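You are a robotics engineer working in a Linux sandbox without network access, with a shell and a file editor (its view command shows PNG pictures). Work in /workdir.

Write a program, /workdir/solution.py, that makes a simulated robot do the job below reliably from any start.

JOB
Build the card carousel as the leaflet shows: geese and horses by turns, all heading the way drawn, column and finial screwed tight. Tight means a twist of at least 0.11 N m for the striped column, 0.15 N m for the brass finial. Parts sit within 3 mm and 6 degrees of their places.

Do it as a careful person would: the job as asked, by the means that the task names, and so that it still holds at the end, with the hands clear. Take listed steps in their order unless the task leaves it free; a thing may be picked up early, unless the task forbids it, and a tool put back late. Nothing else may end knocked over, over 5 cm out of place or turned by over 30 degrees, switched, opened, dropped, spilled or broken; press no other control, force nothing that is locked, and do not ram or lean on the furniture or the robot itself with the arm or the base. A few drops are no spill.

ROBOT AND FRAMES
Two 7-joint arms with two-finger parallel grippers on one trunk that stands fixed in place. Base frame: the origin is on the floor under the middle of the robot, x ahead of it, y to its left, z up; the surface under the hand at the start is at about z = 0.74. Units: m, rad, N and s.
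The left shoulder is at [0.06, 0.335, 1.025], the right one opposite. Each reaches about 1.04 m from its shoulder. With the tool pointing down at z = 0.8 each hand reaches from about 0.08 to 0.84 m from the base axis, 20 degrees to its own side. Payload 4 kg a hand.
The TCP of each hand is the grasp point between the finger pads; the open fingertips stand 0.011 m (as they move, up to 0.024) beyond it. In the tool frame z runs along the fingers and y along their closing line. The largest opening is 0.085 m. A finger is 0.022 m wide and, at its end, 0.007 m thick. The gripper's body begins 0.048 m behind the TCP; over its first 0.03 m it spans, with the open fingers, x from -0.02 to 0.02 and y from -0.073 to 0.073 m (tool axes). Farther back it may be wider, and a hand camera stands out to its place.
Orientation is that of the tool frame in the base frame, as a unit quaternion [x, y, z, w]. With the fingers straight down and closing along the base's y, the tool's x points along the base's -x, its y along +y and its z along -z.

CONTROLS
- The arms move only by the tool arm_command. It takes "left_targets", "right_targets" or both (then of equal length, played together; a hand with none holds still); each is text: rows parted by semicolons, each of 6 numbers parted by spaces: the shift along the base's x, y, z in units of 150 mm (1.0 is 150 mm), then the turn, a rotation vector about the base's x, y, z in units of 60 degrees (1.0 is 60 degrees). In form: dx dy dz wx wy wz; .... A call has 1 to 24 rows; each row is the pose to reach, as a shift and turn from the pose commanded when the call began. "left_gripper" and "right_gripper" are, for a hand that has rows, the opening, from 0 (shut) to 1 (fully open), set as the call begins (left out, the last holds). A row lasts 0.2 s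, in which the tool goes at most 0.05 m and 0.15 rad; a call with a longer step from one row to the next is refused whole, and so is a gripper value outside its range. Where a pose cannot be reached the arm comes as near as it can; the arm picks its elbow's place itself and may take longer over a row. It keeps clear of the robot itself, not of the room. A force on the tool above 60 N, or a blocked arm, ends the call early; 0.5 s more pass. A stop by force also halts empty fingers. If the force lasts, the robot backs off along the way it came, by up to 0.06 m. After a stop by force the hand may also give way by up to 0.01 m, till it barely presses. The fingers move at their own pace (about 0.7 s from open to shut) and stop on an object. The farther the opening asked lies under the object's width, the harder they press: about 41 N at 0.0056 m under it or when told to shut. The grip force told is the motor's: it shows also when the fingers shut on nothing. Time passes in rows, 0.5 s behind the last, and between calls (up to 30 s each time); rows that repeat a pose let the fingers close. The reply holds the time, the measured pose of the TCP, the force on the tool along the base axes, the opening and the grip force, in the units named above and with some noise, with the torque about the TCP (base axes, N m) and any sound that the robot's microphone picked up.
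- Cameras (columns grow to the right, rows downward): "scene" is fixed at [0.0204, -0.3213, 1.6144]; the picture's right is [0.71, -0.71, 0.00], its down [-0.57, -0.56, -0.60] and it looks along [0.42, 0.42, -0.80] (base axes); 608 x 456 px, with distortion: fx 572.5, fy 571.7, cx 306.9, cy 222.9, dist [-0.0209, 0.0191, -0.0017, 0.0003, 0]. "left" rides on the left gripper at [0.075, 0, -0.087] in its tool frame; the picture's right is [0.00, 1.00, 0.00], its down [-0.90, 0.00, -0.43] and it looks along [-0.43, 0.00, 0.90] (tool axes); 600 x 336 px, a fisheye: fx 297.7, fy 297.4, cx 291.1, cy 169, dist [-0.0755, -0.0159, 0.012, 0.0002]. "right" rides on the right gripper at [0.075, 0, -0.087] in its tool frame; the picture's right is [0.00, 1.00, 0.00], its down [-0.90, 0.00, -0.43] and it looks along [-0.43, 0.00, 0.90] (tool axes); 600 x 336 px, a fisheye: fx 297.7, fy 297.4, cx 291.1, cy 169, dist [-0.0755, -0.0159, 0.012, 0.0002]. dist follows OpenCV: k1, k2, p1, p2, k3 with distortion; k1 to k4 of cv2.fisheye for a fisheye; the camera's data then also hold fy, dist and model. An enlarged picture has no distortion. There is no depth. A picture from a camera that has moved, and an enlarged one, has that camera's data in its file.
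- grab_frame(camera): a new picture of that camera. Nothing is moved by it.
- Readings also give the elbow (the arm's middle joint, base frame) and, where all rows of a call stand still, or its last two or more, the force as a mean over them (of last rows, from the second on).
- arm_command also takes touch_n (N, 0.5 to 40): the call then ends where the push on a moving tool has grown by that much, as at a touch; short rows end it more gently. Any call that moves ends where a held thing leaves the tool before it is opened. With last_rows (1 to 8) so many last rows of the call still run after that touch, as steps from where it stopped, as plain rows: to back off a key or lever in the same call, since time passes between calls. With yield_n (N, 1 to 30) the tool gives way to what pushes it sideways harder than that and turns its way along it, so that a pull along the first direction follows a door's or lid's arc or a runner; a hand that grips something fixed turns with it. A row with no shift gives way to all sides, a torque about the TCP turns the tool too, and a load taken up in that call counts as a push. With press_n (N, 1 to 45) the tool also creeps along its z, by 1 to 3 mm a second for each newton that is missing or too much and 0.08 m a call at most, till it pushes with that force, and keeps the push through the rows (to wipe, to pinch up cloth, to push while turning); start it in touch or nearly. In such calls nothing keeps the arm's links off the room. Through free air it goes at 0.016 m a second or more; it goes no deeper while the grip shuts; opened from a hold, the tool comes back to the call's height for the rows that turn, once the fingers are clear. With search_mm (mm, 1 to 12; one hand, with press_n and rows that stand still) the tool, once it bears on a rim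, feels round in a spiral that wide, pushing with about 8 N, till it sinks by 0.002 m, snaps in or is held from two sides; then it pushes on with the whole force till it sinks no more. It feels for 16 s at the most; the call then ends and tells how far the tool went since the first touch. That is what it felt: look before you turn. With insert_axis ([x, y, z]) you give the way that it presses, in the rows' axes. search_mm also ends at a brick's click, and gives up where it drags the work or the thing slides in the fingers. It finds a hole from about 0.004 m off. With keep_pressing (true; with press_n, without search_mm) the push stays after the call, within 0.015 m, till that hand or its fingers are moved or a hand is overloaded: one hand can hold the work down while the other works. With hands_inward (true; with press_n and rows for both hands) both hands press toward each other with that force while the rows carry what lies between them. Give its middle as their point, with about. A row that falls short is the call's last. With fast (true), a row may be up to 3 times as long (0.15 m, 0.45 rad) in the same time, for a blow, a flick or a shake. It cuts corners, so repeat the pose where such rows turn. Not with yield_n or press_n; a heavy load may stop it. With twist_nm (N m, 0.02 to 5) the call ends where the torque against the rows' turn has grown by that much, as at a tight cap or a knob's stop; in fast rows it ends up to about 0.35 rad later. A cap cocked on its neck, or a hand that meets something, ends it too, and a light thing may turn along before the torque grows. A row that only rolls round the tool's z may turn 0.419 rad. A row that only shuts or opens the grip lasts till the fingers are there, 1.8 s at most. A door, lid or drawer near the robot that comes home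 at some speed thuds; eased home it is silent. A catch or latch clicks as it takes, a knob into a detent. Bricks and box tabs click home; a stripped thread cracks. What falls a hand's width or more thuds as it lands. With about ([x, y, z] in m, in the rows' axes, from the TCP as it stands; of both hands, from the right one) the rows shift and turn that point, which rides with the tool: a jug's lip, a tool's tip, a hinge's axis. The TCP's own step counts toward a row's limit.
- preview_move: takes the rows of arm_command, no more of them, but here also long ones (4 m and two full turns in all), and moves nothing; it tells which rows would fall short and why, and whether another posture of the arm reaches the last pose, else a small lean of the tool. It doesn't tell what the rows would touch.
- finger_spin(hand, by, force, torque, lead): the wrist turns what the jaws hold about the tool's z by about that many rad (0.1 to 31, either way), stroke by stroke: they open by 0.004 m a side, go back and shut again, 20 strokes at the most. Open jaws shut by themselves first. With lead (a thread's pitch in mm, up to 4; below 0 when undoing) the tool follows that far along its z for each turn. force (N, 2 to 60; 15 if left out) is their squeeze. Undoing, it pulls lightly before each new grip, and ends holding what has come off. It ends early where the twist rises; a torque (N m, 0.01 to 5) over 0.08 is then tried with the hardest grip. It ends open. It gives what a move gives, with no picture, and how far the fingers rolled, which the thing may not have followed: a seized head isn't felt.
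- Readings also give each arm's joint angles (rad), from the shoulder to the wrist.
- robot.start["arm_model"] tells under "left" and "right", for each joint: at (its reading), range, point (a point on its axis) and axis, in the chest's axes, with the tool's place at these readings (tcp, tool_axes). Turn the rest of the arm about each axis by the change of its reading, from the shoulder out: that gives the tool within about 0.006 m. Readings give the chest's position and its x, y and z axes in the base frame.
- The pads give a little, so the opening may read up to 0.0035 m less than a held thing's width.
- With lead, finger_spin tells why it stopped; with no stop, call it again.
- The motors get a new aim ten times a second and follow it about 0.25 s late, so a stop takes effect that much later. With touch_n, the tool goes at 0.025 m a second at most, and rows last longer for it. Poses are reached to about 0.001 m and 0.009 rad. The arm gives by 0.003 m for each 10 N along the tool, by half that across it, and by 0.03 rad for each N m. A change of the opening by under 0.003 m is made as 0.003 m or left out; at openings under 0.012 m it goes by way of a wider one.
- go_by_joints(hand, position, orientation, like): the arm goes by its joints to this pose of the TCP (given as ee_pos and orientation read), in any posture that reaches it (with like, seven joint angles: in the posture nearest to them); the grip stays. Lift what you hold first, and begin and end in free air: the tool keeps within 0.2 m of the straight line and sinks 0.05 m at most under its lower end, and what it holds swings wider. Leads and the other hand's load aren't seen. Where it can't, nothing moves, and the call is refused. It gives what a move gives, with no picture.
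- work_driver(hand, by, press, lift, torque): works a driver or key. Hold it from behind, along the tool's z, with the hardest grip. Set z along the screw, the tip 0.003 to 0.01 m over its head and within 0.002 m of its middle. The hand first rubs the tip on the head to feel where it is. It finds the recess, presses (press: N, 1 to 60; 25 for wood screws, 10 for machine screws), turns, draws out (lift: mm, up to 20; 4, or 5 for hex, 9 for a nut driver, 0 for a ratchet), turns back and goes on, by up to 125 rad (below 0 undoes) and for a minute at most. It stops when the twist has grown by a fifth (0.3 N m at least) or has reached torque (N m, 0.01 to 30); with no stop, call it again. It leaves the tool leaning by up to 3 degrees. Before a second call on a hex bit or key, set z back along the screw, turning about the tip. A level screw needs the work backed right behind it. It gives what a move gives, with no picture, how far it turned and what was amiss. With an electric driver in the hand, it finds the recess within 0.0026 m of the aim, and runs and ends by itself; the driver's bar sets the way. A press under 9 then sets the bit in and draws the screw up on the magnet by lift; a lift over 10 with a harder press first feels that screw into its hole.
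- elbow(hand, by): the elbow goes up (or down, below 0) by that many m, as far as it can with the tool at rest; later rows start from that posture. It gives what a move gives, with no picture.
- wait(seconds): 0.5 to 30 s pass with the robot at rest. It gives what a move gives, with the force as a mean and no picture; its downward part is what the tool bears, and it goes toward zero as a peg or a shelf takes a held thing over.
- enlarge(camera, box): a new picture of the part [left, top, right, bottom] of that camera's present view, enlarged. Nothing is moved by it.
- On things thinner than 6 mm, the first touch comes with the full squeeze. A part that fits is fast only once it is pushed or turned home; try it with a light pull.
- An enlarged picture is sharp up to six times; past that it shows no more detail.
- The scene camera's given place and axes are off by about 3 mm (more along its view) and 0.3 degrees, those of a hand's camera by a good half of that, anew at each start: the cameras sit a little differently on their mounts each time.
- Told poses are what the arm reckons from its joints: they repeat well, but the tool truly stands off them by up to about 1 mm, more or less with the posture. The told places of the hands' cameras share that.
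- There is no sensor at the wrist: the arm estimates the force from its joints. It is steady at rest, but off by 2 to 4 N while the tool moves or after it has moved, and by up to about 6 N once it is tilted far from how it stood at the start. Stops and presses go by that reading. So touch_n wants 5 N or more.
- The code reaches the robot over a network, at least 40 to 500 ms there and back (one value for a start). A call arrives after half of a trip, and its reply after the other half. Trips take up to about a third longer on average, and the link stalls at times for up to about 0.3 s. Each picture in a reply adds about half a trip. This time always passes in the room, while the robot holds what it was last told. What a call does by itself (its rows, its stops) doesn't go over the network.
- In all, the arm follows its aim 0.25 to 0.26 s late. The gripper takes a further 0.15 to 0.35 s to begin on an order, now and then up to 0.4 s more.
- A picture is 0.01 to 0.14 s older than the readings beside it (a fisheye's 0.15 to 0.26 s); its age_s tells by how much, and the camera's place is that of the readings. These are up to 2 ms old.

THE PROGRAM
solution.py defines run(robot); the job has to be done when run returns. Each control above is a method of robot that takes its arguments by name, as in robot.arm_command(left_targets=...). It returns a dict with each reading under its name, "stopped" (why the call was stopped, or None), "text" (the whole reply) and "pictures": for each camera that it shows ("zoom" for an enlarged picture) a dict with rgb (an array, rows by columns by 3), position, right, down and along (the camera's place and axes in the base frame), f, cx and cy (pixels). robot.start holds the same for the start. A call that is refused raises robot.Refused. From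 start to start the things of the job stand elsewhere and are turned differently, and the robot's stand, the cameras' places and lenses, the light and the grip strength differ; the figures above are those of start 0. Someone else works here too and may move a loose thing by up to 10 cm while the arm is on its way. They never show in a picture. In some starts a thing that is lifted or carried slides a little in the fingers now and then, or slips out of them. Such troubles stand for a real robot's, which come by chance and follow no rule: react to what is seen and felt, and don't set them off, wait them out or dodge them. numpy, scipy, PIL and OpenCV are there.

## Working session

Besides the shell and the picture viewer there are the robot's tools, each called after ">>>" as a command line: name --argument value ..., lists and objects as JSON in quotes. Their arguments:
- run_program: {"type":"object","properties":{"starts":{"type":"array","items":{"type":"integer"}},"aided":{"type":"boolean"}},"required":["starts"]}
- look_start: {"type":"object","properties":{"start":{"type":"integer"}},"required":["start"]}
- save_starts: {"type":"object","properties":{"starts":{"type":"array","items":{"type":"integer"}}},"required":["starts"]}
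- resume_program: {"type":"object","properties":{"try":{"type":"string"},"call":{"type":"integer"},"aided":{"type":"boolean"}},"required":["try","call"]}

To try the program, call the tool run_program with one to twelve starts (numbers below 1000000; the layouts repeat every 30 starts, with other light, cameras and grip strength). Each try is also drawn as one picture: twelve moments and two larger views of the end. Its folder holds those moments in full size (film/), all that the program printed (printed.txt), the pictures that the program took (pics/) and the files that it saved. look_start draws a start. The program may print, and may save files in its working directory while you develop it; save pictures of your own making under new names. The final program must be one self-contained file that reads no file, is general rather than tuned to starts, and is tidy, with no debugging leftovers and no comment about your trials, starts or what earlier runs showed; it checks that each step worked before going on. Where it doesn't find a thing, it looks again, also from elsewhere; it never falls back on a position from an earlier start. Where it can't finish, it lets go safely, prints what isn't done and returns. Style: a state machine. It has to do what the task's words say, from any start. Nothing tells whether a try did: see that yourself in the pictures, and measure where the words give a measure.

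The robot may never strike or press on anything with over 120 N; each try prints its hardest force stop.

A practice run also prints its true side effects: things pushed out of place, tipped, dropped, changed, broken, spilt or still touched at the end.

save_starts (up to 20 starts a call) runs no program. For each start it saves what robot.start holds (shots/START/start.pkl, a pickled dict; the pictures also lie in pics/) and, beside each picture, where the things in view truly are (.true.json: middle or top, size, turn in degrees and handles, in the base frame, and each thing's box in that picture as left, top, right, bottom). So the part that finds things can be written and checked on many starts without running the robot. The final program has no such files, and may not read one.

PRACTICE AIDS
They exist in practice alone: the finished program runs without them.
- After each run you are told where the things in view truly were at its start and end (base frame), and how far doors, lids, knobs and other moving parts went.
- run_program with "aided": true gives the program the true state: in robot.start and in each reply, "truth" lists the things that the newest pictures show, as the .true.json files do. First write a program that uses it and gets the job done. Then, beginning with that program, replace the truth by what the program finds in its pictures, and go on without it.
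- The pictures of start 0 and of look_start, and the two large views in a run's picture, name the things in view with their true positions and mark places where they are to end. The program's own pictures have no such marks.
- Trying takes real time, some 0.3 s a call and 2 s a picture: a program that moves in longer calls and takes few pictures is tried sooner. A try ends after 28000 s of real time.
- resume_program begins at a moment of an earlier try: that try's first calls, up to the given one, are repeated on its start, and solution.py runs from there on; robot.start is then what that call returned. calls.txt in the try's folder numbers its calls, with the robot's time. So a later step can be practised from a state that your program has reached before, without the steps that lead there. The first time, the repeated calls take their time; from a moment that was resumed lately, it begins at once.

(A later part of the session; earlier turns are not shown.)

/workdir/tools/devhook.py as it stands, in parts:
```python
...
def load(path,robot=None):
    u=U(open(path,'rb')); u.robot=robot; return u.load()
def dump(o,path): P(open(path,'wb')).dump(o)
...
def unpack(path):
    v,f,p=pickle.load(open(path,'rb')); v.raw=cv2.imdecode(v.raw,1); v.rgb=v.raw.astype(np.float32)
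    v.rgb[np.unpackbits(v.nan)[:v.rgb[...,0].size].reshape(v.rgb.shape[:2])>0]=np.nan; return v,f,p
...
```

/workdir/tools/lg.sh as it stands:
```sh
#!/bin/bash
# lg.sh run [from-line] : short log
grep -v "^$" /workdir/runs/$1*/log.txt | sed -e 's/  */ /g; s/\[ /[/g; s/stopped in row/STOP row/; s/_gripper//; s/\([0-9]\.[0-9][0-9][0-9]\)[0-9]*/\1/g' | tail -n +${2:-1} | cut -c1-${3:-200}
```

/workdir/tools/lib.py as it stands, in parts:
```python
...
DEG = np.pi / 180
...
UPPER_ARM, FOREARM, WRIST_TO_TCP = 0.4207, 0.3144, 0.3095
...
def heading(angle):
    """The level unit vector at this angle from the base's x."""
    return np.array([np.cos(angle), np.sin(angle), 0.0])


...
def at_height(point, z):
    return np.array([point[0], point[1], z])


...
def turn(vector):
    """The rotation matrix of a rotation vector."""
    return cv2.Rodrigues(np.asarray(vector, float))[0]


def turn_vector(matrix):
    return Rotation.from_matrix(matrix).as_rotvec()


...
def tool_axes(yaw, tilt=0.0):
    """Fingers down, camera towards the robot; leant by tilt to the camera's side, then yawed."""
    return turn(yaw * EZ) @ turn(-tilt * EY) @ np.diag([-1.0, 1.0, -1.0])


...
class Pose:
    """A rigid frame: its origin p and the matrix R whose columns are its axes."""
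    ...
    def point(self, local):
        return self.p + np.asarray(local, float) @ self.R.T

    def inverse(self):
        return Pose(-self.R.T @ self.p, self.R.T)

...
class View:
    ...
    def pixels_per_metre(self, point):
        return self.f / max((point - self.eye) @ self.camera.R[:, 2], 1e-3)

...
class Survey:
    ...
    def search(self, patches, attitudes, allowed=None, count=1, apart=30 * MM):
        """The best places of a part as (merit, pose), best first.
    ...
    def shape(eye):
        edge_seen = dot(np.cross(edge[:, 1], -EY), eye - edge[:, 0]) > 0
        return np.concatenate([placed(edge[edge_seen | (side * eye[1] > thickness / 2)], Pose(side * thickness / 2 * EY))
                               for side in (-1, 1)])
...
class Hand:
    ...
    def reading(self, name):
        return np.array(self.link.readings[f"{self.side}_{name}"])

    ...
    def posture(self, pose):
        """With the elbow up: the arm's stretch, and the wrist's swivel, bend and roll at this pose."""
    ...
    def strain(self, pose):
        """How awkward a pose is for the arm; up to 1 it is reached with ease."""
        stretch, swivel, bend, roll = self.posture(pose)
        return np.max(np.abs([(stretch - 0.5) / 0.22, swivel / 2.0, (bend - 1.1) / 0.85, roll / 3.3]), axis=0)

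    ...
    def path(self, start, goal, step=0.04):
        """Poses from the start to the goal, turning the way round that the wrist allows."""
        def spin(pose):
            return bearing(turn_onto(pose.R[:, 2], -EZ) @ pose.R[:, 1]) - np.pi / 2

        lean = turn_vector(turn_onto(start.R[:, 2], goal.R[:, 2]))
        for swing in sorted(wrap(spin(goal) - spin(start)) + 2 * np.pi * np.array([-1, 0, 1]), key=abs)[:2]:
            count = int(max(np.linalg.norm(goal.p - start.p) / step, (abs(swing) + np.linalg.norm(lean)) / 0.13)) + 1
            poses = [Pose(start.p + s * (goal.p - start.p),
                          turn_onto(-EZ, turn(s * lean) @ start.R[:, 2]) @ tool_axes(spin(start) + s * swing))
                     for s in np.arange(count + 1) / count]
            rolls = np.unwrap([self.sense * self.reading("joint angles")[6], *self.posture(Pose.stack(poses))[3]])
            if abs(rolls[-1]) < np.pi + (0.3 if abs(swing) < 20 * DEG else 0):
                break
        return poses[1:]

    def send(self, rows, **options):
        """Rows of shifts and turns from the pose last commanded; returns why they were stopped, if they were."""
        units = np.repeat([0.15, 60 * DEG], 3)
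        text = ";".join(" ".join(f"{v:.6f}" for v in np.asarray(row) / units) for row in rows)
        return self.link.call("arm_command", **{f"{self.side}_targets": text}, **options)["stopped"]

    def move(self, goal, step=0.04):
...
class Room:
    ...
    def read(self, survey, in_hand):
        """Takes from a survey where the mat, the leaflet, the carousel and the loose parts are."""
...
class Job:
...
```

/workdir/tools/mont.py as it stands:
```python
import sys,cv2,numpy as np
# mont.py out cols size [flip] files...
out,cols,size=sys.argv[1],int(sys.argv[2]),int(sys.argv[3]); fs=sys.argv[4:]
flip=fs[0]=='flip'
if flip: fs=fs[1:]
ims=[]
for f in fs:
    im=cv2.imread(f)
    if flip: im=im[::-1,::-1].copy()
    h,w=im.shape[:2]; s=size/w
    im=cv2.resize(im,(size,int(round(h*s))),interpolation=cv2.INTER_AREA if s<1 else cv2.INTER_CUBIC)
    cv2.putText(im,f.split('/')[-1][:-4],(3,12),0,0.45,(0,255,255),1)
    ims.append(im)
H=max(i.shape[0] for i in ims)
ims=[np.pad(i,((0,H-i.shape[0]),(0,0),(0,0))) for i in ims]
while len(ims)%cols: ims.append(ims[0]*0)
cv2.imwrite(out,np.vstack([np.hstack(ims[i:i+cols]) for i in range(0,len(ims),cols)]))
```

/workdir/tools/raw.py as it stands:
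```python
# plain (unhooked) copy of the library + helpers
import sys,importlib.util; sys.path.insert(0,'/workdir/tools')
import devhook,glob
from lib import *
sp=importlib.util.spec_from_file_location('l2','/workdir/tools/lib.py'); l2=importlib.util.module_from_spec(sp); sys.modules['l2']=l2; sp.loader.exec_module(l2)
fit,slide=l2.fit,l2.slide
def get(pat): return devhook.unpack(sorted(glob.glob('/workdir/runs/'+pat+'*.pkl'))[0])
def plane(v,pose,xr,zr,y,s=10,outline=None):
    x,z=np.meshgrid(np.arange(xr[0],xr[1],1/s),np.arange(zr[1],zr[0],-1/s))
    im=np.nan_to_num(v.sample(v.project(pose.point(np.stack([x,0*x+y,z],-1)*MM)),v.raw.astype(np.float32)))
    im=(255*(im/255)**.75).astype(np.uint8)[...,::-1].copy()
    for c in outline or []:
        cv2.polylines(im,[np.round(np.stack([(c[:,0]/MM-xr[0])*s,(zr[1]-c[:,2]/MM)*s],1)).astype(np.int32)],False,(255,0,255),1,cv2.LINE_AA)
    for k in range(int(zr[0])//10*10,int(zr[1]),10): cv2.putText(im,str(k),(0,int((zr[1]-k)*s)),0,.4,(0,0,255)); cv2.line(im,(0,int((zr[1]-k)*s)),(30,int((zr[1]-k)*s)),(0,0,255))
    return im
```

View /workdir/runs/035_start48/film.png

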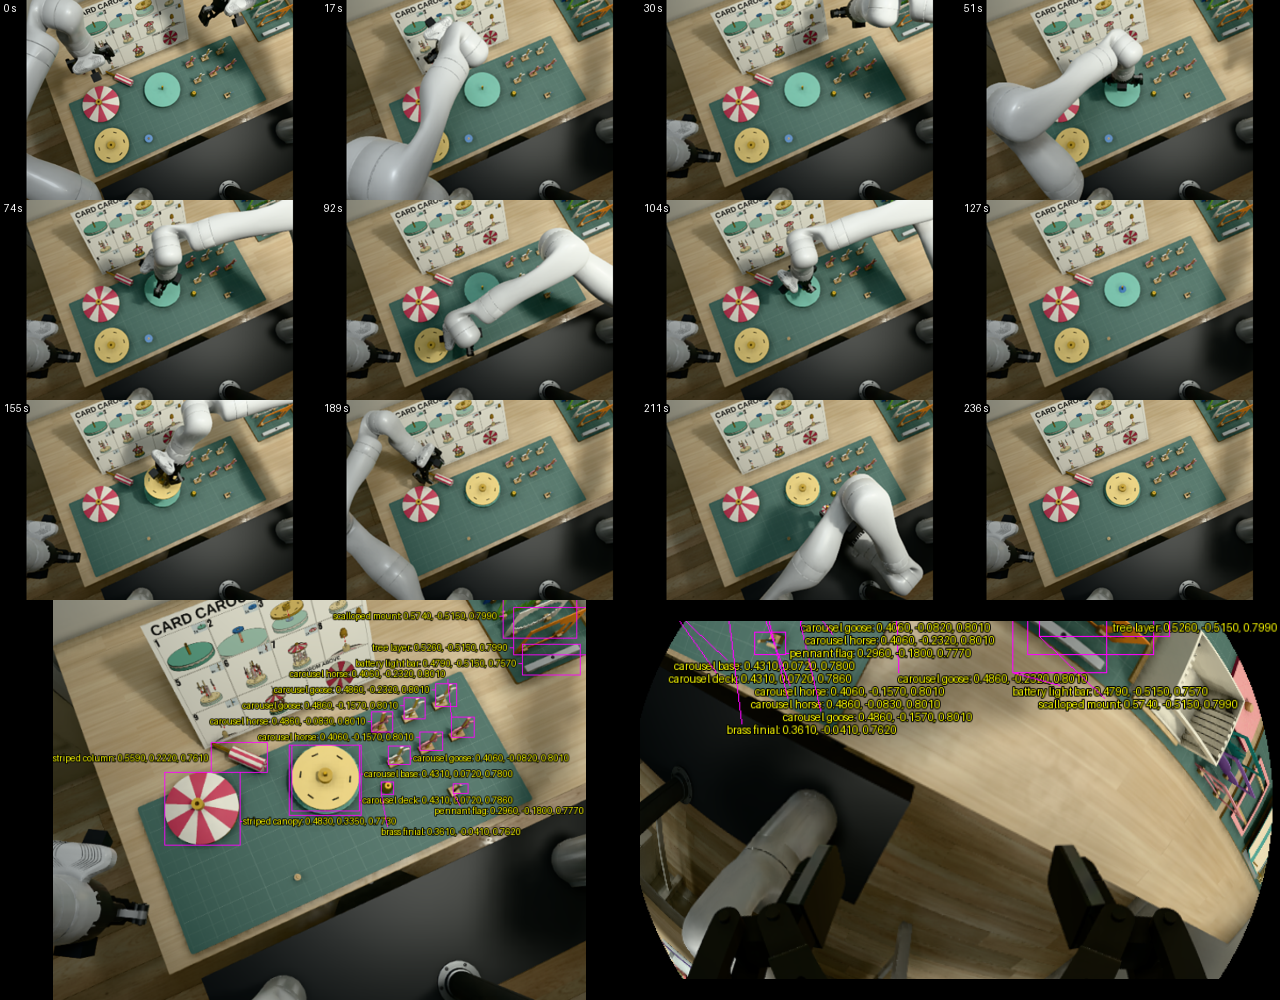

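```bash
cd /workdir && bash tools/lg.sh 035_start44 1 190 | grep -A34 -m1 "PICK canopy" | grep -v glance; ls runs/035_start44/*canopy*.jpg | head -8; python3 tools/mont.py out/a.png 3 400 $(ls runs/035_start44/*canopy*.jpg | head -6)
```

```text
[361 750s] == PICK canopy 9 t=645
[361 750s] truth [('dec', 786, 0), ('goo', 824, 4), ('hor', 824, 0), ('goo', 824, 0), ('hor', 824, 0), ('goo', 824, 0), ('hor', 824, 0)]
[365 754s] f077_canopy_measure sup 0.98 p [642.5 299.5 749. ] d [-0.5 0.5 0. ] loc [-0.5 0.5 0. ] rot [0. 0. 0.]
[365 754s] plan 0.35 w24 left z [0.09, -0.15, -0.98] x [0.49, -0.85, 0.17]
[367 757s] l {'left': 0.423} p [640.7 301.9 847.3] F [0.6 2.4 0.5] Tz 0.01 w 36.4 g 0 
[368 757s] f078_canopy_measure sup 0.98 p [642.7 298.8 749. ] d [0.2 -0.7 0. ] loc [0.2 -0.7 0. ] rot [0. 0. 0.]
[370 759s] l {'touch_n': 10} p [641. 301.3 809.1] F [1.3 1.7 1.3] Tz -0.17 w 36.4 g 0 
[371 761s] l {'left': 0.0} p [640.9 301.4 809.2] F [1.4 2. 0.6] Tz -0.27 w 23.5 g 40 
[372 763s] == MOUNT canopy 9 t=661
[375 768s] f079_canopy_locate_carousel sup 0.52 p [593.9 12.2 0. ] d [2.1 -6.6 0. ] loc [-6.9 -0.4 0. ] rot [0. 0. -2.5]
[376 768s] f080_canopy_measure_mouth sup 0.31 p [593.3 14.2 930.5] d [-0.6 2. 0. ] loc [0.3 2. 0. ] rot [0. 0. 0.]
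[379 772s] f081_canopy_load sup 0.93 p [593.4 12. 954.9] d [-0.4 -0. -0.5] loc [-0.4 0.2 -0.5] rot [0.1 -0.1 0. ]
[381 774s] l {'touch_n': 9} p [591.4 13.6 998.9] F [0.3 1.3 1.5] Tz -0.04 w 23.5 g 40 
[383 776s] l {'touch_n': 9} p [591.4 14.9 993.2] F [0.1 1. 0.3] Tz 0.00 w 23.5 g 40 
[385 778s] l {'touch_n': 9} p [591.5 13.5 998.6] F [-0.2 1.1 -2.2] Tz -0.01 w 23.5 g 40 
[387 781s] l {'touch_n': 9} p [591.1 13.9 993.5] F [0.5 -0.5 0.3] Tz 0.02 w 23.5 g 40 
[389 786s] l {'touch_n': 6} p [590.8 14.3 985.1] F [1. 1.8 0.6] Tz -0.13 w 23.5 g 39 STOP row 11 (left hand): the force on the tool changed by as much as was asked; the 
[390 790s] l {'touch_n': 8} p [590.7 14.1 985.1] F [0.9 1.6 -0.2] Tz -0.10 w 23.5 g 40 STOP row 6 (left hand): the force on the tool changed by as much as was asked; the c 
[392 794s] f082_canopy_load sup 0.97 p [593.4 12. 949.6] d [-0.2 0.2 -6.2] loc [-0.2 0.3 -6.2] rot [0.5 0.3 0. ]
[394 796s] l {'touch_n': 9} p [591.4 14.1 999.1] F [0.8 0.8 -1.1] Tz -0.01 w 23.5 g 40 
[396 799s] l {'touch_n': 9} p [591.3 15.3 993.2] F [0.1 1.3 0.4] Tz -0.12 w 23.5 g 40 
[398 803s] l {'touch_n': 6} p [591.5 15.5 985.4] F [0.4 3.2 1.4] Tz -0.10 w 23.5 g 40 STOP row 10 (left hand): the force on the tool changed by as much as was asked; the 
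[399 808s] l {'touch_n': 8} p [591.5 15.5 985.4] F [0.3 3. 0.6] Tz -0.08 w 23.5 g 40 STOP row 6 (left hand): the force on the tool changed by as much as was asked; the c 
[401 811s] f083_canopy_load sup 0.97 p [593.6 13.3 949.5] d [-0. 0. -5.9] loc [-0. 0. -5.8] rot [0. 0.1 0. ]
[403 813s] l {'touch_n': 9} p [593.2 14.9 999.2] F [-0.8 1.4 0. ] Tz 0.01 w 23.5 g 40 
runs/035_start44/f077_canopy_measure.jpg
runs/035_start44/f078_canopy_measure.jpg
runs/035_start44/f079_canopy_locate_carousel.jpg
runs/035_start44/f080_canopy_measure_mouth.jpg
runs/035_start44/f081_canopy_load.jpg
runs/035_start44/f082_canopy_load.jpg
runs/035_start44/f083_canopy_load.jpg
runs/035_start44/f084_canopy_load.jpg
```

View /workdir/out/a.png

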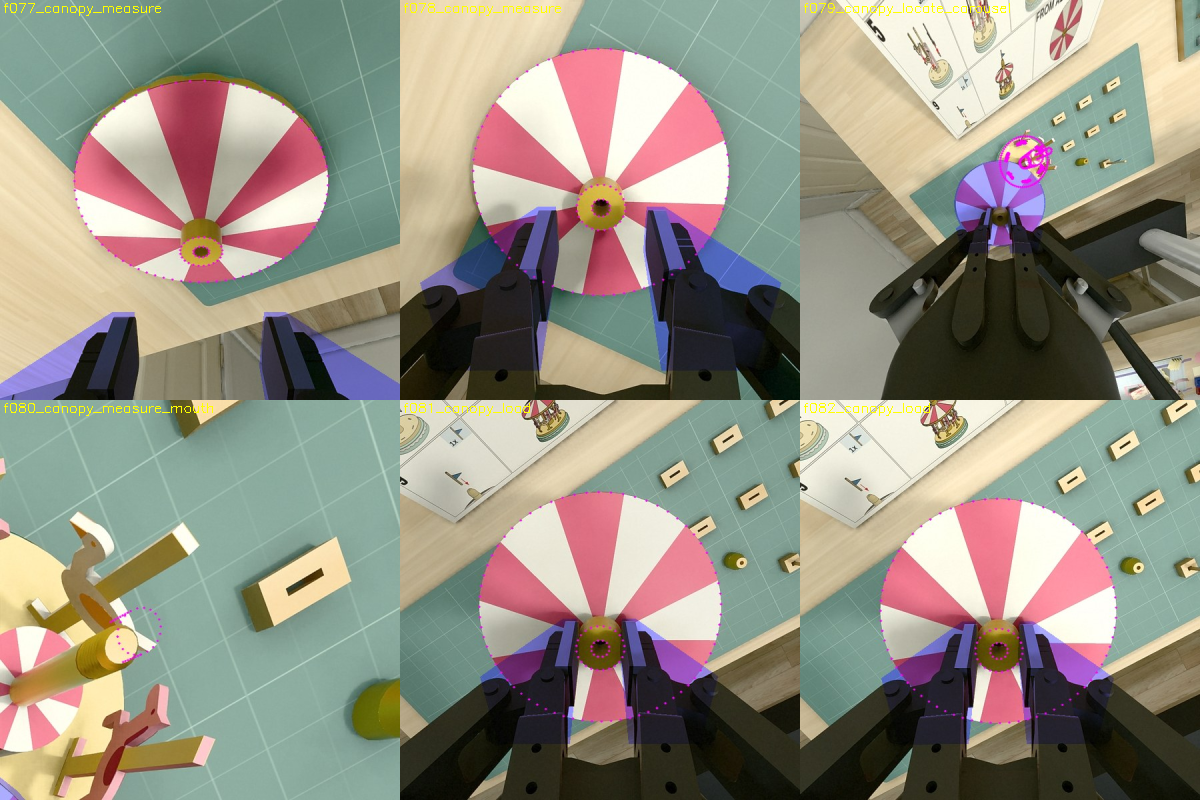

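```bash
cd /workdir && cat > /tmp/t3.py <<'E'
import sys; sys.path.insert(0,'/workdir/tools')
from raw import *
import json
for f in sorted(glob.glob('/workdir/runs/035_start4[46]/f*locate*.pkl'))[:70:3]+glob.glob('/workdir/runs/035_start44/f079*.pkl'):
    v,a,p=devhook.unpack(f)
    loc=v.camera.inverse().point(at_height(p.p,.8))
    print(f[-40:],'f %.0f'%v.f,v.middle,v.rgb.shape[:2],'px/mm %.2f'%(v.pixels_per_metre(at_height(p.p,.8))/1000),(np.arctan2(loc[:2],loc[2])/DEG).round())
E
python3 /tmp/t3.py; grep -v "^$" runs/035_start44/calls.txt | sed -n 375p; ls runs/035_start44/pics | head -3; python3 -c "
import pickle
d=pickle.load(open('shots/14/start.pkl','rb'))['pictures']['left']; print({k:v for k,v in d.items() if k!='rgb'})"
```

```text
_start44/f015_washer_locate_carousel.pkl f 276 [461.6 302.9] (600, 600) px/mm 2.11 [-12. -19.]
35_start44/f025_deck_locate_carousel.pkl f 647 [301.7 426.4] (600, 600) px/mm 2.89 [-0. -5.]
5_start44/f037_goose_locate_carousel.pkl f 516 [ 94.  449.6] (600, 600) px/mm 2.66 [ 16. -16.]
5_start44/f047_goose_locate_carousel.pkl f 777 [394.8 417.3] (600, 600) px/mm 2.96 [-6. -4.]
5_start44/f058_horse_locate_carousel.pkl f 669 [542.3 543.8] (600, 600) px/mm 2.69 [-15. -16.]
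5_start44/f068_horse_locate_carousel.pkl f 799 [351.7 410.6] (600, 600) px/mm 3.05 [-3. -4.]
_start44/f079_canopy_locate_carousel.pkl f 140 [299.8 299.8] (600, 600) px/mm 0.54 [ 15. -22.]
_start44/f109_canopy_locate_carousel.pkl f 140 [299.8 299.8] (600, 600) px/mm 0.53 [ 14. -19.]
_start46/f015_washer_locate_carousel.pkl f 276 [138.4 302.9] (600, 600) px/mm 2.11 [ 13. -19.]
35_start46/f025_deck_locate_carousel.pkl f 648 [301.7 423.6] (600, 600) px/mm 2.94 [-0. -5.]
5_start46/f040_goose_locate_carousel.pkl f 514 [504.4 447.9] (600, 600) px/mm 2.65 [-15. -15.]
5_start46/f050_goose_locate_carousel.pkl f 781 [200.1 419.6] (600, 600) px/mm 3.01 [ 6. -4.]
5_start46/f061_horse_locate_carousel.pkl f 633 [ 69.5 519. ] (600, 600) px/mm 2.69 [ 15. -16.]
5_start46/f071_horse_locate_carousel.pkl f 806 [240.  401.7] (600, 600) px/mm 3.07 [ 4. -3.]
_start46/f082_canopy_locate_carousel.pkl f 140 [299.8 299.8] (600, 600) px/mm 0.55 [ 14. -22.]
_start46/f093_finial_locate_carousel.pkl f 585 [295.6 436.6] (600, 600) px/mm 2.24 [  0. -26.]
35_start46/f103_flag_locate_carousel.pkl f 685 [298.5 493.8] (600, 600) px/mm 2.35 [  0. -27.]
_start44/f079_canopy_locate_carousel.pkl f 140 [299.8 299.8] (600, 600) px/mm 0.54 [ 15. -22.]
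375 664.6 s enlarge
000_left.json
000_left.png
000_right.json
{'position': array([0.3425, 0.1934, 1.1874]), 'right': array([-0.0038,  1.    ,  0.0024]), 'down': array([0.9035, 0.0024, 0.4288]), 'along': array([ 0.4287,  0.0038, -0.9035]), 'f': 297.7, 'cx': 291.1, 'cy': 169.0, 'fy': 297.4, 'dist': array([-0.0755, -0.0159,  0.012 ,  0.0002]), 'model': 'fisheye', 'age_s': 0.176}
```

```bash
cd /workdir
bash tools/lg.sh 035_start45 1 200 | grep -B3 -m1 TROUBLE;  bash tools/lg.sh 035_start45 1 200 | grep -m1 " mat "; ls runs/035_start45/*.jpg | tail -3; bash tools/lg.sh 035_start47 1 170 | grep -A18 -m1 "MOUNT goose"; python3 tools/mont.py out/a.png 2 500 $(ls runs/035_start45/*column*.jpg | head -1) $(ls runs/035_start46/*flag_check*.jpg | head -1); bash tools/lg.sh 035_start46 1 200 | grep  "flag_check"
```

```text
[106 171s] == PICK column 2 t=168
[106 171s] truth [('dec', 786, 0)]
[108 175s] f027_column_measure sup 0.80 p [690.7 -79.8 754.6] d [2.7 0.5 -0.4] loc [0.4 -2.5 1.1] rot [-0.9 0.2 -0.6]
[108 175s] !! TROUBLE no hand can get at the column
[21 31s] mat [451. -25. 749.] 2 leaflet [725. -45. 740.] -10 base [505. -25. 780.]; washer [335. 109. 759.]; deck [363. 231. 762.]; column [705. -17. 760.]; goose [571. -325. 801.]; goose [567. -249. 
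runs/035_start45/f030_column_measure.jpg
runs/035_start45/f031_column_measure.jpg
runs/035_start45/f032_column_measure.jpg
[211 437s] == MOUNT goose 3 t=362
[213 442s] f040_goose_locate_carousel sup 0.52 p [450.9 -87.2 0. ] d [-0.1 -2.2 0. ] loc [2. -0.9 0. ] rot [0. 0. 0.1]
[215 444s] f041_goose_measure_mouth sup 1.00 p [419.9 -128.1 783. ] d [-0.4 1.2 0. ] loc [-1. 0.7 0. ] rot [0. 0. 0.]
[215 444s] f042_goose_load sup 1.00 p [419.3 -129.3 808.1] d [0.1 0.2 -0. ] loc [-0. 0.2 0. ] rot [-0. -0. -0.]
[216 445s] glance foot [419.36, -129.35, 808.02]
[217 447s] r {'touch_n': 9} p [423.7 -130.5 893.2] F [1. -0.2 2.7] Tz 0.21 w 2.8 g 22 
[218 447s] glance foot [420.07, -127.91, 790.64]
[219 449s] r {'touch_n': 9} p [423.7 -130.8 888.4] F [0. 0.3 2.1] Tz 0.17 w 2.8 g 22 
[220 450s] glance foot [420.23, -127.82, 785.89]
[221 453s] r {'touch_n': 6} p [424.3 -130.8 876.7] F [-0.5 -0.1 2.5] Tz 0.21 w 2.8 g 22 
[222 455s] r {'right': 0.2} p [424.4 -130.8 876.7] F [0.4 0.1 2. ] Tz 0.19 w 16.8 g 0 
[223 456s] == CHECK goose 3 t=375
[225 459s] f043_goose_locate_carousel sup 0.48 p [450.4 -86.8 0. ] d [-0.1 -0.8 0. ] loc [0.7 -0.4 0. ] rot [0. 0. 1.]
[226 460s] f044_goose_check sup 0.80 p [420.3 -129.3 773.4] d [-0.1 0.3 0. ] loc [-0.3 0.2 0. ] rot [-0.5 0.2 -0.6]
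[226 460s] == PICK goose 4 t=378
[226 460s] truth [('dec', 786, 0), ('goo', 824, 2)]
[228 464s] f045_goose_measure sup 0.76 p [515.5 -315.5 750.4] d [-1.5 -0.5 0. ] loc [0.4 -1.5 0. ] rot [0. 0. -0.7]
[228 464s] plan 0.26 w3 right z [0.01, -0.57, -0.82] x [-0.02, 0.82, -0.57]
[231 469s] r {'right': 0.2} p [515.3 -311.4 902.7] F [0.1 -0.5 0.2] Tz 0.27 w 16.8 g 0 
[509 1130s] f102_flag_check sup 0.68 p [501.8 -31. 934. ] d [-0.8 -0.9 0. ] loc [0.1 -1.2 -0.1] rot [-0.4 3.2 2.4]
[532 1156s] f104_flag_check sup 0.68 p [503. -29.6 934. ] d [-0.3 0.2 0. ] loc [-0.4 -0.1 -0. ] rot [1.3 2.2 3.4]
```

View /workdir/out/a.png

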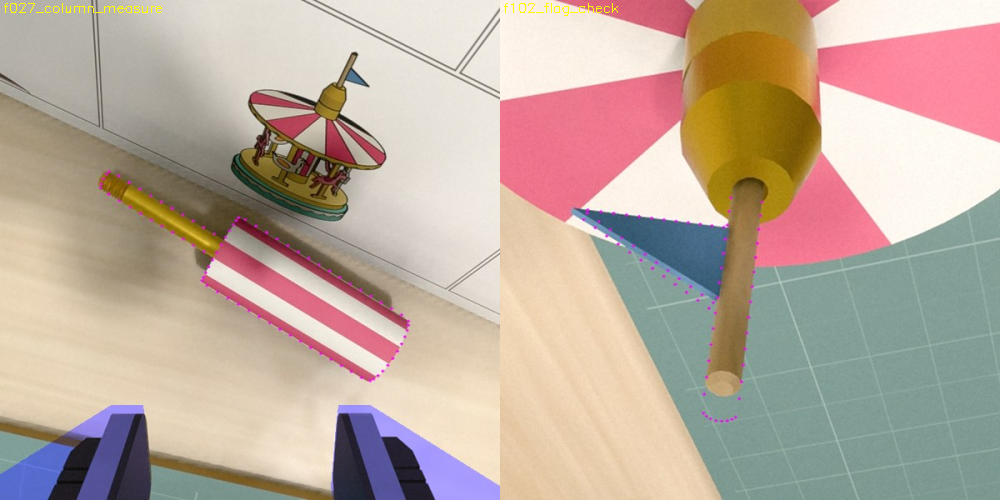

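```bash
cd /workdir && cp -r src /workdir/out/src_035 && cat > solution.py <<'E'
import sys,pickle; sys.path.insert(0,'/workdir/tools')
from lib import *
def run(robot):
    j=Job(robot); rng=np.random.default_rng(1); out=[]
    for h in j.hands: h.move(h.rest)
    for h in j.hands:
        n=0
        while n<450:
            tilt=rng.choice([0,20,30,45,60,90])*DEG; az=rng.uniform(0,2*np.pi)
            R=turn(tilt*heading(az))@tool_axes(rng.uniform(0,2*np.pi))
            g=Pose([rng.uniform(.2,.8),h.sense*rng.uniform(-.25,.55),rng.uniform(.77,1.12)],R)
            if h.strain(g)>1.25: continue
            n+=1
            P=h.path(h.pose,g); P=P[::-1][::len(P)//24+1][::-1]; here=h.pose
            units=np.repeat([0.15,60*DEG],3)
            text=";".join(" ".join(f"{v:.6f}" for v in np.append(p.p-here.p,turn_vector(p.R@here.R.T))/units) for p in P)
            try: r=robot.preview_move(**{h.side+'_targets':text}); t=r['text']
            except robot.Refused as e: t='REF '+str(e)
            out.append((h.side,[(p.p,p.R) for p in P],t,h.reading('joint angles')))
            if n==1: print(r)
    pickle.dump(out,open('prev.pkl','wb'))
E
echo ok
```

```text
ok
```

>>> run_program --starts '[48]'

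```text
start 48: the program ran to its end; ended at 132 s after 902 calls; force stops 0; side effects: none; picture: runs/036_start48/film.png
truly, at the start (base frame, m): carousel base middle [0.431, 0.073, 0.78], turned -90.0 degrees; plastic washer middle [0.266, 0.208, 0.759], turned -90.0 degrees; carousel deck middle [0.304, 0.356, 0.762], turned -7.0 degrees; carousel goose middle [0.406, -0.082, 0.801], turned -90.0 degrees; carousel horse middle [0.406, -0.157, 0.801], turned -90.0 degrees; carousel goose middle [0.486, -0.232, 0.801], turned -90.0 degrees; carousel horse middle [0.486, -0.083, 0.801], turned -90.0 degrees; carousel goose middle [0.486, -0.157, 0.801], turned -90.0 degrees; carousel horse middle [0.406, -0.232, 0.801], turned -90.0 degrees; striped canopy middle [0.483, 0.335, 0.773], turned -90.0 degrees; pennant flag middle [0.296, -0.18, 0.777], turned -90.0 degrees; striped column middle [0.559, 0.222, 0.762], turned 97.0 degrees; brass finial middle [0.361, -0.041, 0.762], turned -140.0 degrees; carousel leaflet middle [0.701, 0.072, 0.873], turned -90.0 degrees; carousel project board middle [0.376, 0.073, 0.751], turned -90.0 degrees; scalloped mount middle [0.574, -0.515, 0.799], turned -90.0 degrees
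truly, at the end (base frame, m): carousel base middle [0.431, 0.073, 0.78], turned -90.0 degrees; plastic washer middle [0.266, 0.208, 0.759], turned -90.0 degrees; carousel deck middle [0.304, 0.356, 0.762], turned -7.0 degrees; carousel goose middle [0.406, -0.082, 0.801], turned -90.0 degrees; carousel horse middle [0.406, -0.157, 0.801], turned -90.0 degrees; carousel goose middle [0.486, -0.232, 0.801], turned -90.0 degrees; carousel horse middle [0.486, -0.083, 0.801], turned -90.0 degrees; carousel goose middle [0.486, -0.157, 0.801], turned -90.0 degrees; carousel horse middle [0.406, -0.232, 0.801], turned -90.0 degrees; striped canopy middle [0.483, 0.335, 0.773], turned -90.0 degrees; pennant flag middle [0.296, -0.18, 0.777], turned -90.0 degrees; striped column middle [0.559, 0.222, 0.762], turned 97.0 degrees; brass finial middle [0.361, -0.041, 0.762], turned -140.0 degrees; tree layer middle [0.526, -0.515, 0.799], turned -90.0 degrees; battery light bar middle [0.479, -0.515, 0.757], turned -90.0 degrees; scalloped mount middle [0.574, -0.515, 0.799], turned -90.0 degrees
{'stopped': None, 'text': 'left hand would fall short: row 18 (row 18: joint 4 at its end (1 is at the shoulder); short by 0.017 m and 0.017 rad; no clear posture reaches the last pose from here; it does with the tool turned by [-0.087, -0.192, -0.157] rad about the base axes)', 'left hand would fall short': 'row 18 (row 18: joint 4 at its end (1 is at the shoulder); short by 0.017 m and 0.017 rad; no clear posture reaches the last pose from here; it does with the tool turned by [-0.087, -0.192, -0.157] rad about the base axes)', 'pictures': {}}
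{'stopped': None, 'text': 'every row is in reach', 'every row is in reach': '', 'pictures': {}}
```

```bash
cd /workdir && cat > /tmp/t4.py <<'E'
import sys,pickle,re; sys.path.insert(0,'/workdir/tools')
from lib import *
from collections import Counter
out=pickle.load(open('runs/036_start48/prev.pkl','rb'))
class H(Hand):
    def __init__(s,side): s.side=side; s.sense=1 if side=='left' else -1
print(out[0][3],out[-1][3])
C=Counter(); rows=[]
for side,P,t,q in out:
    h=H(side); S=Pose([p for p,R in P],[R for p,R in P])
    st,sw,be,ro=h.posture(S); ro=np.unwrap(ro); w=S.p-WRIST_TO_TCP*S.R[:,:,2]
    m=re.search(r'\(row (\d+): ([^;]*);',t)
    why='ok' if 'every row' in t else t[:30] if not m else m.group(2).replace(' (1 is at the shoulder)','')
    k=int(re.search(r'short: rows? (\d+)',t).group(1))-1 if m else len(P)-1
    C[why]+=1
    rows.append((why,st[k],sw[k],be[k],ro[k]*h.sense,w[k][0],w[k][1]*h.sense,w[k][2],h.strain(S).max(),h.strain(S)[-1],S.p[k][0],S.p[k][1]*h.sense,S.p[k][2]))
print(C)
import matplotlib; matplotlib.use('Agg'); import matplotlib.pyplot as plt
A=np.array([r[1:] for r in rows]); W=np.array([r[0] for r in rows])
f,ax=plt.subplots(2,2,figsize=(13,10)); ax=ax.ravel()
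for why,n in C.most_common(9):
    s=W==why; kw=dict(s=6,c='lightgray') if why=='ok' else dict(s=16)
    ax[0].scatter(A[s,0],A[s,2],label=why,**kw); ax[1].scatter(A[s,4],A[s,5],**kw); ax[2].scatter(A[s,1],A[s,3],**kw); ax[3].scatter(np.hypot(A[s,4]-.06,A[s,5]-.335),A[s,6],**kw)
ax[0].legend(fontsize=8); [a.set_title(t) for a,t in zip(ax,['stretch,bend','wrist x,y','swivel,roll','wrist r,z'])]
plt.tight_layout(); plt.savefig('out/a.png',dpi=85)
for lim in (.8,.9,1,1.1): s=A[:,7]<lim; print(lim,s.sum(),Counter(W[s]))
E
python3 /tmp/t4.py
```

```text
[-1.482 -0.129 -0.869  1.852 -0.101  1.372  1.162] [-0.625 -0.091 -0.138  1.866 -0.014  1.367  1.014]
Counter({'ok': 804, 'joint 4 at its end': 59, 'joint 6 at its end': 11, "the arm would meet the robot's body": 11, 'joint 4, 6 at its end': 4, 'the arm would meet the other arm': 4, 'joint 6, 7 at its end': 2, 'joint 7 at its end': 2, 'joint 4, 7 at its end': 2, 'joint 3, 4 at its end': 1})Traceback (most recent call last):
  File "/tmp/t4.py", line 18, in <module>
    import matplotlib; matplotlib.use('Agg'); import matplotlib.pyplot as plt
    ^^^^^^^^^^^^^^^^^
ModuleNotFoundError: No module named 'matplotlib'
```

```bash
cd /workdir && python3 - <<'E'
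s=open('/tmp/t4.py').read()
s=s[:s.index('import matplotlib')]+'''
A=np.array([r[1:] for r in rows]); W=np.array([r[0] for r in rows])
np.set_printoptions(precision=2,suppress=True,linewidth=200)
for lim in (.8,.9,1,1.1): s=A[:,7]<lim; print(lim,s.sum(),dict(Counter(W[s].tolist())))
print('stretch swivel bend roll wx wy wz maxstrain endstrain p')
for why in C:
    if why!='ok':
        s=W==why; B=A[s]; print(why); print(B[np.argsort(B[:,7])][:(11 if 'body' in why else 3)])
s=(W=='ok')&(A[:,4]<.13)&(A[:,5]<.25); print(A[s][:,[4,5,6,10]].T)
s=(W=='ok'); print(A[s].min(0),A[s].max(0))
'''
open('/tmp/t4.py','w').write(s)
E
python3 /tmp/t4.py
```

```text
[-1.482 -0.129 -0.869  1.852 -0.101  1.372  1.162] [-0.625 -0.091 -0.138  1.866 -0.014  1.367  1.014]
Counter({'ok': 804, 'joint 4 at its end': 59, 'joint 6 at its end': 11, "the arm would meet the robot's body": 11, 'joint 4, 6 at its end': 4, 'the arm would meet the other arm': 4, 'joint 6, 7 at its end': 2, 'joint 7 at its end': 2, 'joint 4, 7 at its end': 2, 'joint 3, 4 at its end': 1})
0.8 418 {'ok': 412, 'the arm would meet the other arm': 1, 'joint 4 at its end': 2, "the arm would meet the robot's body": 3}
0.9 562 {'ok': 551, 'joint 6 at its end': 1, 'the arm would meet the other arm': 1, "the arm would meet the robot's body": 6, 'joint 4 at its end': 2, 'joint 6, 7 at its end': 1}
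1 710 {'ok': 688, 'joint 6 at its end': 1, 'the arm would meet the other arm': 3, "the arm would meet the robot's body": 9, 'joint 4 at its end': 6, 'joint 6, 7 at its end': 1, 'joint 7 at its end': 2}
1.1 787 {'ok': 758, 'joint 6 at its end': 1, 'joint 6, 7 at its end': 2, 'the arm would meet the other arm': 3, "the arm would meet the robot's body": 10, 'joint 4 at its end': 9, 'joint 3, 4 at its end': 1, 'joint 7 at its end': 2, 'joint 4, 7 at its end': 1}
stretch swivel bend roll wx wy wz maxstrain endstrain p
joint 4 at its end
[[ 0.43 -1.13  1.55  1.97  0.3  -0.02  0.98  0.72  0.7   0.46  0.24  0.94]
 [ 0.42 -1.37  1.38 -1.77  0.46  0.23  0.94  0.78  0.78  0.34 -0.05  0.87]
 [ 0.3   0.68  1.09 -1.26  0.23  0.58  1.    0.92  0.72  0.25  0.3   0.86]]
joint 6 at its end
[[ 0.67  0.52  1.41  2.95  0.46 -0.13  1.31  0.89  0.89  0.6  -0.05  1.04]
 [ 0.66  0.96  2.05  2.55  0.38 -0.21  0.82  1.11  1.11  0.47  0.09  0.82]
 [ 0.76 -0.4   2.1  -2.2   0.54 -0.24  1.15  1.17  1.17  0.55 -0.08  0.88]]
joint 4, 6 at its end
[[ 0.75  0.    2.04  0.31  0.72  0.26  1.36  1.12  1.12  0.72  0.26  1.05]
 [ 0.74  0.14  2.07  0.99  0.78  0.41  1.15  1.14  1.14  0.68  0.44  0.86]
 [ 0.76  1.02  2.04 -2.88  0.8   0.48  1.08  1.17  1.17  0.72  0.22  0.92]]
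joint 6, 7 at its end
[[ 0.64  0.    1.41 -2.43  0.6   0.52  1.3   0.89  0.89  0.6   0.52  1.  ]
 [ 0.59 -0.12  2.   -2.01  0.45  0.71  1.25  1.06  1.06  0.32  0.54  1.04]]
the arm would meet the other arm
[[ 0.62  0.6   1.59  1.75  0.03 -0.28  1.11  0.7   0.57  0.21 -0.16  0.9 ]
 [ 0.52 -1.19  1.19  1.35  0.   -0.18  1.01  0.93  0.6   0.27 -0.19  0.86]
 [ 0.61 -0.76  1.74 -2.29  0.1  -0.25  1.2   0.97  0.97  0.3  -0.1   1.02]]
the arm would meet the robot's body
[[ 0.54 -0.5   1.54 -2.45  0.14 -0.07  1.37  0.74  0.74  0.28  0.    1.1 ]
 [ 0.56 -0.86  1.01  2.01  0.21 -0.2   1.08  0.75  0.75  0.41 -0.15  0.84]
 [ 0.45  0.8   1.36  1.82  0.07 -0.1   1.13  0.78  0.67  0.28  0.02  0.94]
 [ 0.45  0.35  1.67  2.32  0.17 -0.08  1.17  0.81  0.81  0.22  0.16  0.99]
 [ 0.6   0.38  1.81  2.66  0.22 -0.13  1.36  0.83  0.83  0.29  0.01  1.09]
 [ 0.32 -0.98  1.11  2.05  0.2   0.08  1.15  0.87  0.75  0.37  0.24  0.95]
 [ 0.36  0.9   1.14 -0.32 -0.    0.02  1.18  0.91  0.5   0.23  0.03  0.97]
 [ 0.46  0.24  1.14 -2.45  0.24 -0.02  1.24  0.95  0.95  0.28  0.05  0.94]
 [ 0.35  0.99  0.41  1.72  0.18  0.01  1.07  1.    0.81  0.28  0.02  0.78]
 [ 0.44  0.31  1.23 -1.95  0.23 -0.03  1.2   1.01  1.01  0.27  0.1   0.92]
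 [ 0.31  1.36  1.28 -0.09 -0.05  0.05  1.08  1.17  0.74  0.24 -0.02  0.98]]
joint 3, 4 at its end
[[ 0.28 -1.24  0.68  2.42  0.31  0.28  1.14  1.06  1.06  0.39  0.45  0.9 ]]
joint 7 at its end
[[ 0.59  0.65  1.17 -1.94  0.55  0.62  1.21  0.92  0.92  0.64  0.48  0.96]
 [ 0.72  0.    1.58 -2.55  0.74  0.43  1.22  0.98  0.98  0.74  0.43  0.91]]
joint 4, 7 at its end
[[ 0.28  0.88  1.04 -0.65  0.13  0.57  1.15  1.08  1.08  0.3   0.44  0.94]
 [ 0.23 -0.53  0.16  1.42  0.12  0.23  1.22  1.29  1.18  0.25  0.08  0.98]]
[[ 0.08  0.11  0.11  0.12  0.09  0.04  0.12  0.06  0.06  0.07  0.08 -0.06  0.12  0.12  0.1   0.1 ]
 [-0.04  0.21 -0.17 -0.01  0.04  0.01 -0.11  0.09  0.07 -0.07 -0.1   0.16 -0.12 -0.19 -0.15 -0.05]
 [ 1.18  1.32  1.1   1.17  1.08  1.04  0.91  1.37  1.13  1.1   1.14  1.27  1.15  1.21  1.04  1.28]
 [-0.    0.16 -0.12  0.05  0.06  0.01  0.14  0.07  0.26 -0.13 -0.05  0.16 -0.05 -0.05  0.05 -0.15]]
[ 0.23 -2.5   0.07 -3.13 -0.06 -0.36  0.77  0.27  0.11  0.2  -0.25  0.77] [0.74 2.45 2.16 3.14 0.78 0.79 1.43 1.25 1.25 0.8  0.55 1.12]
```

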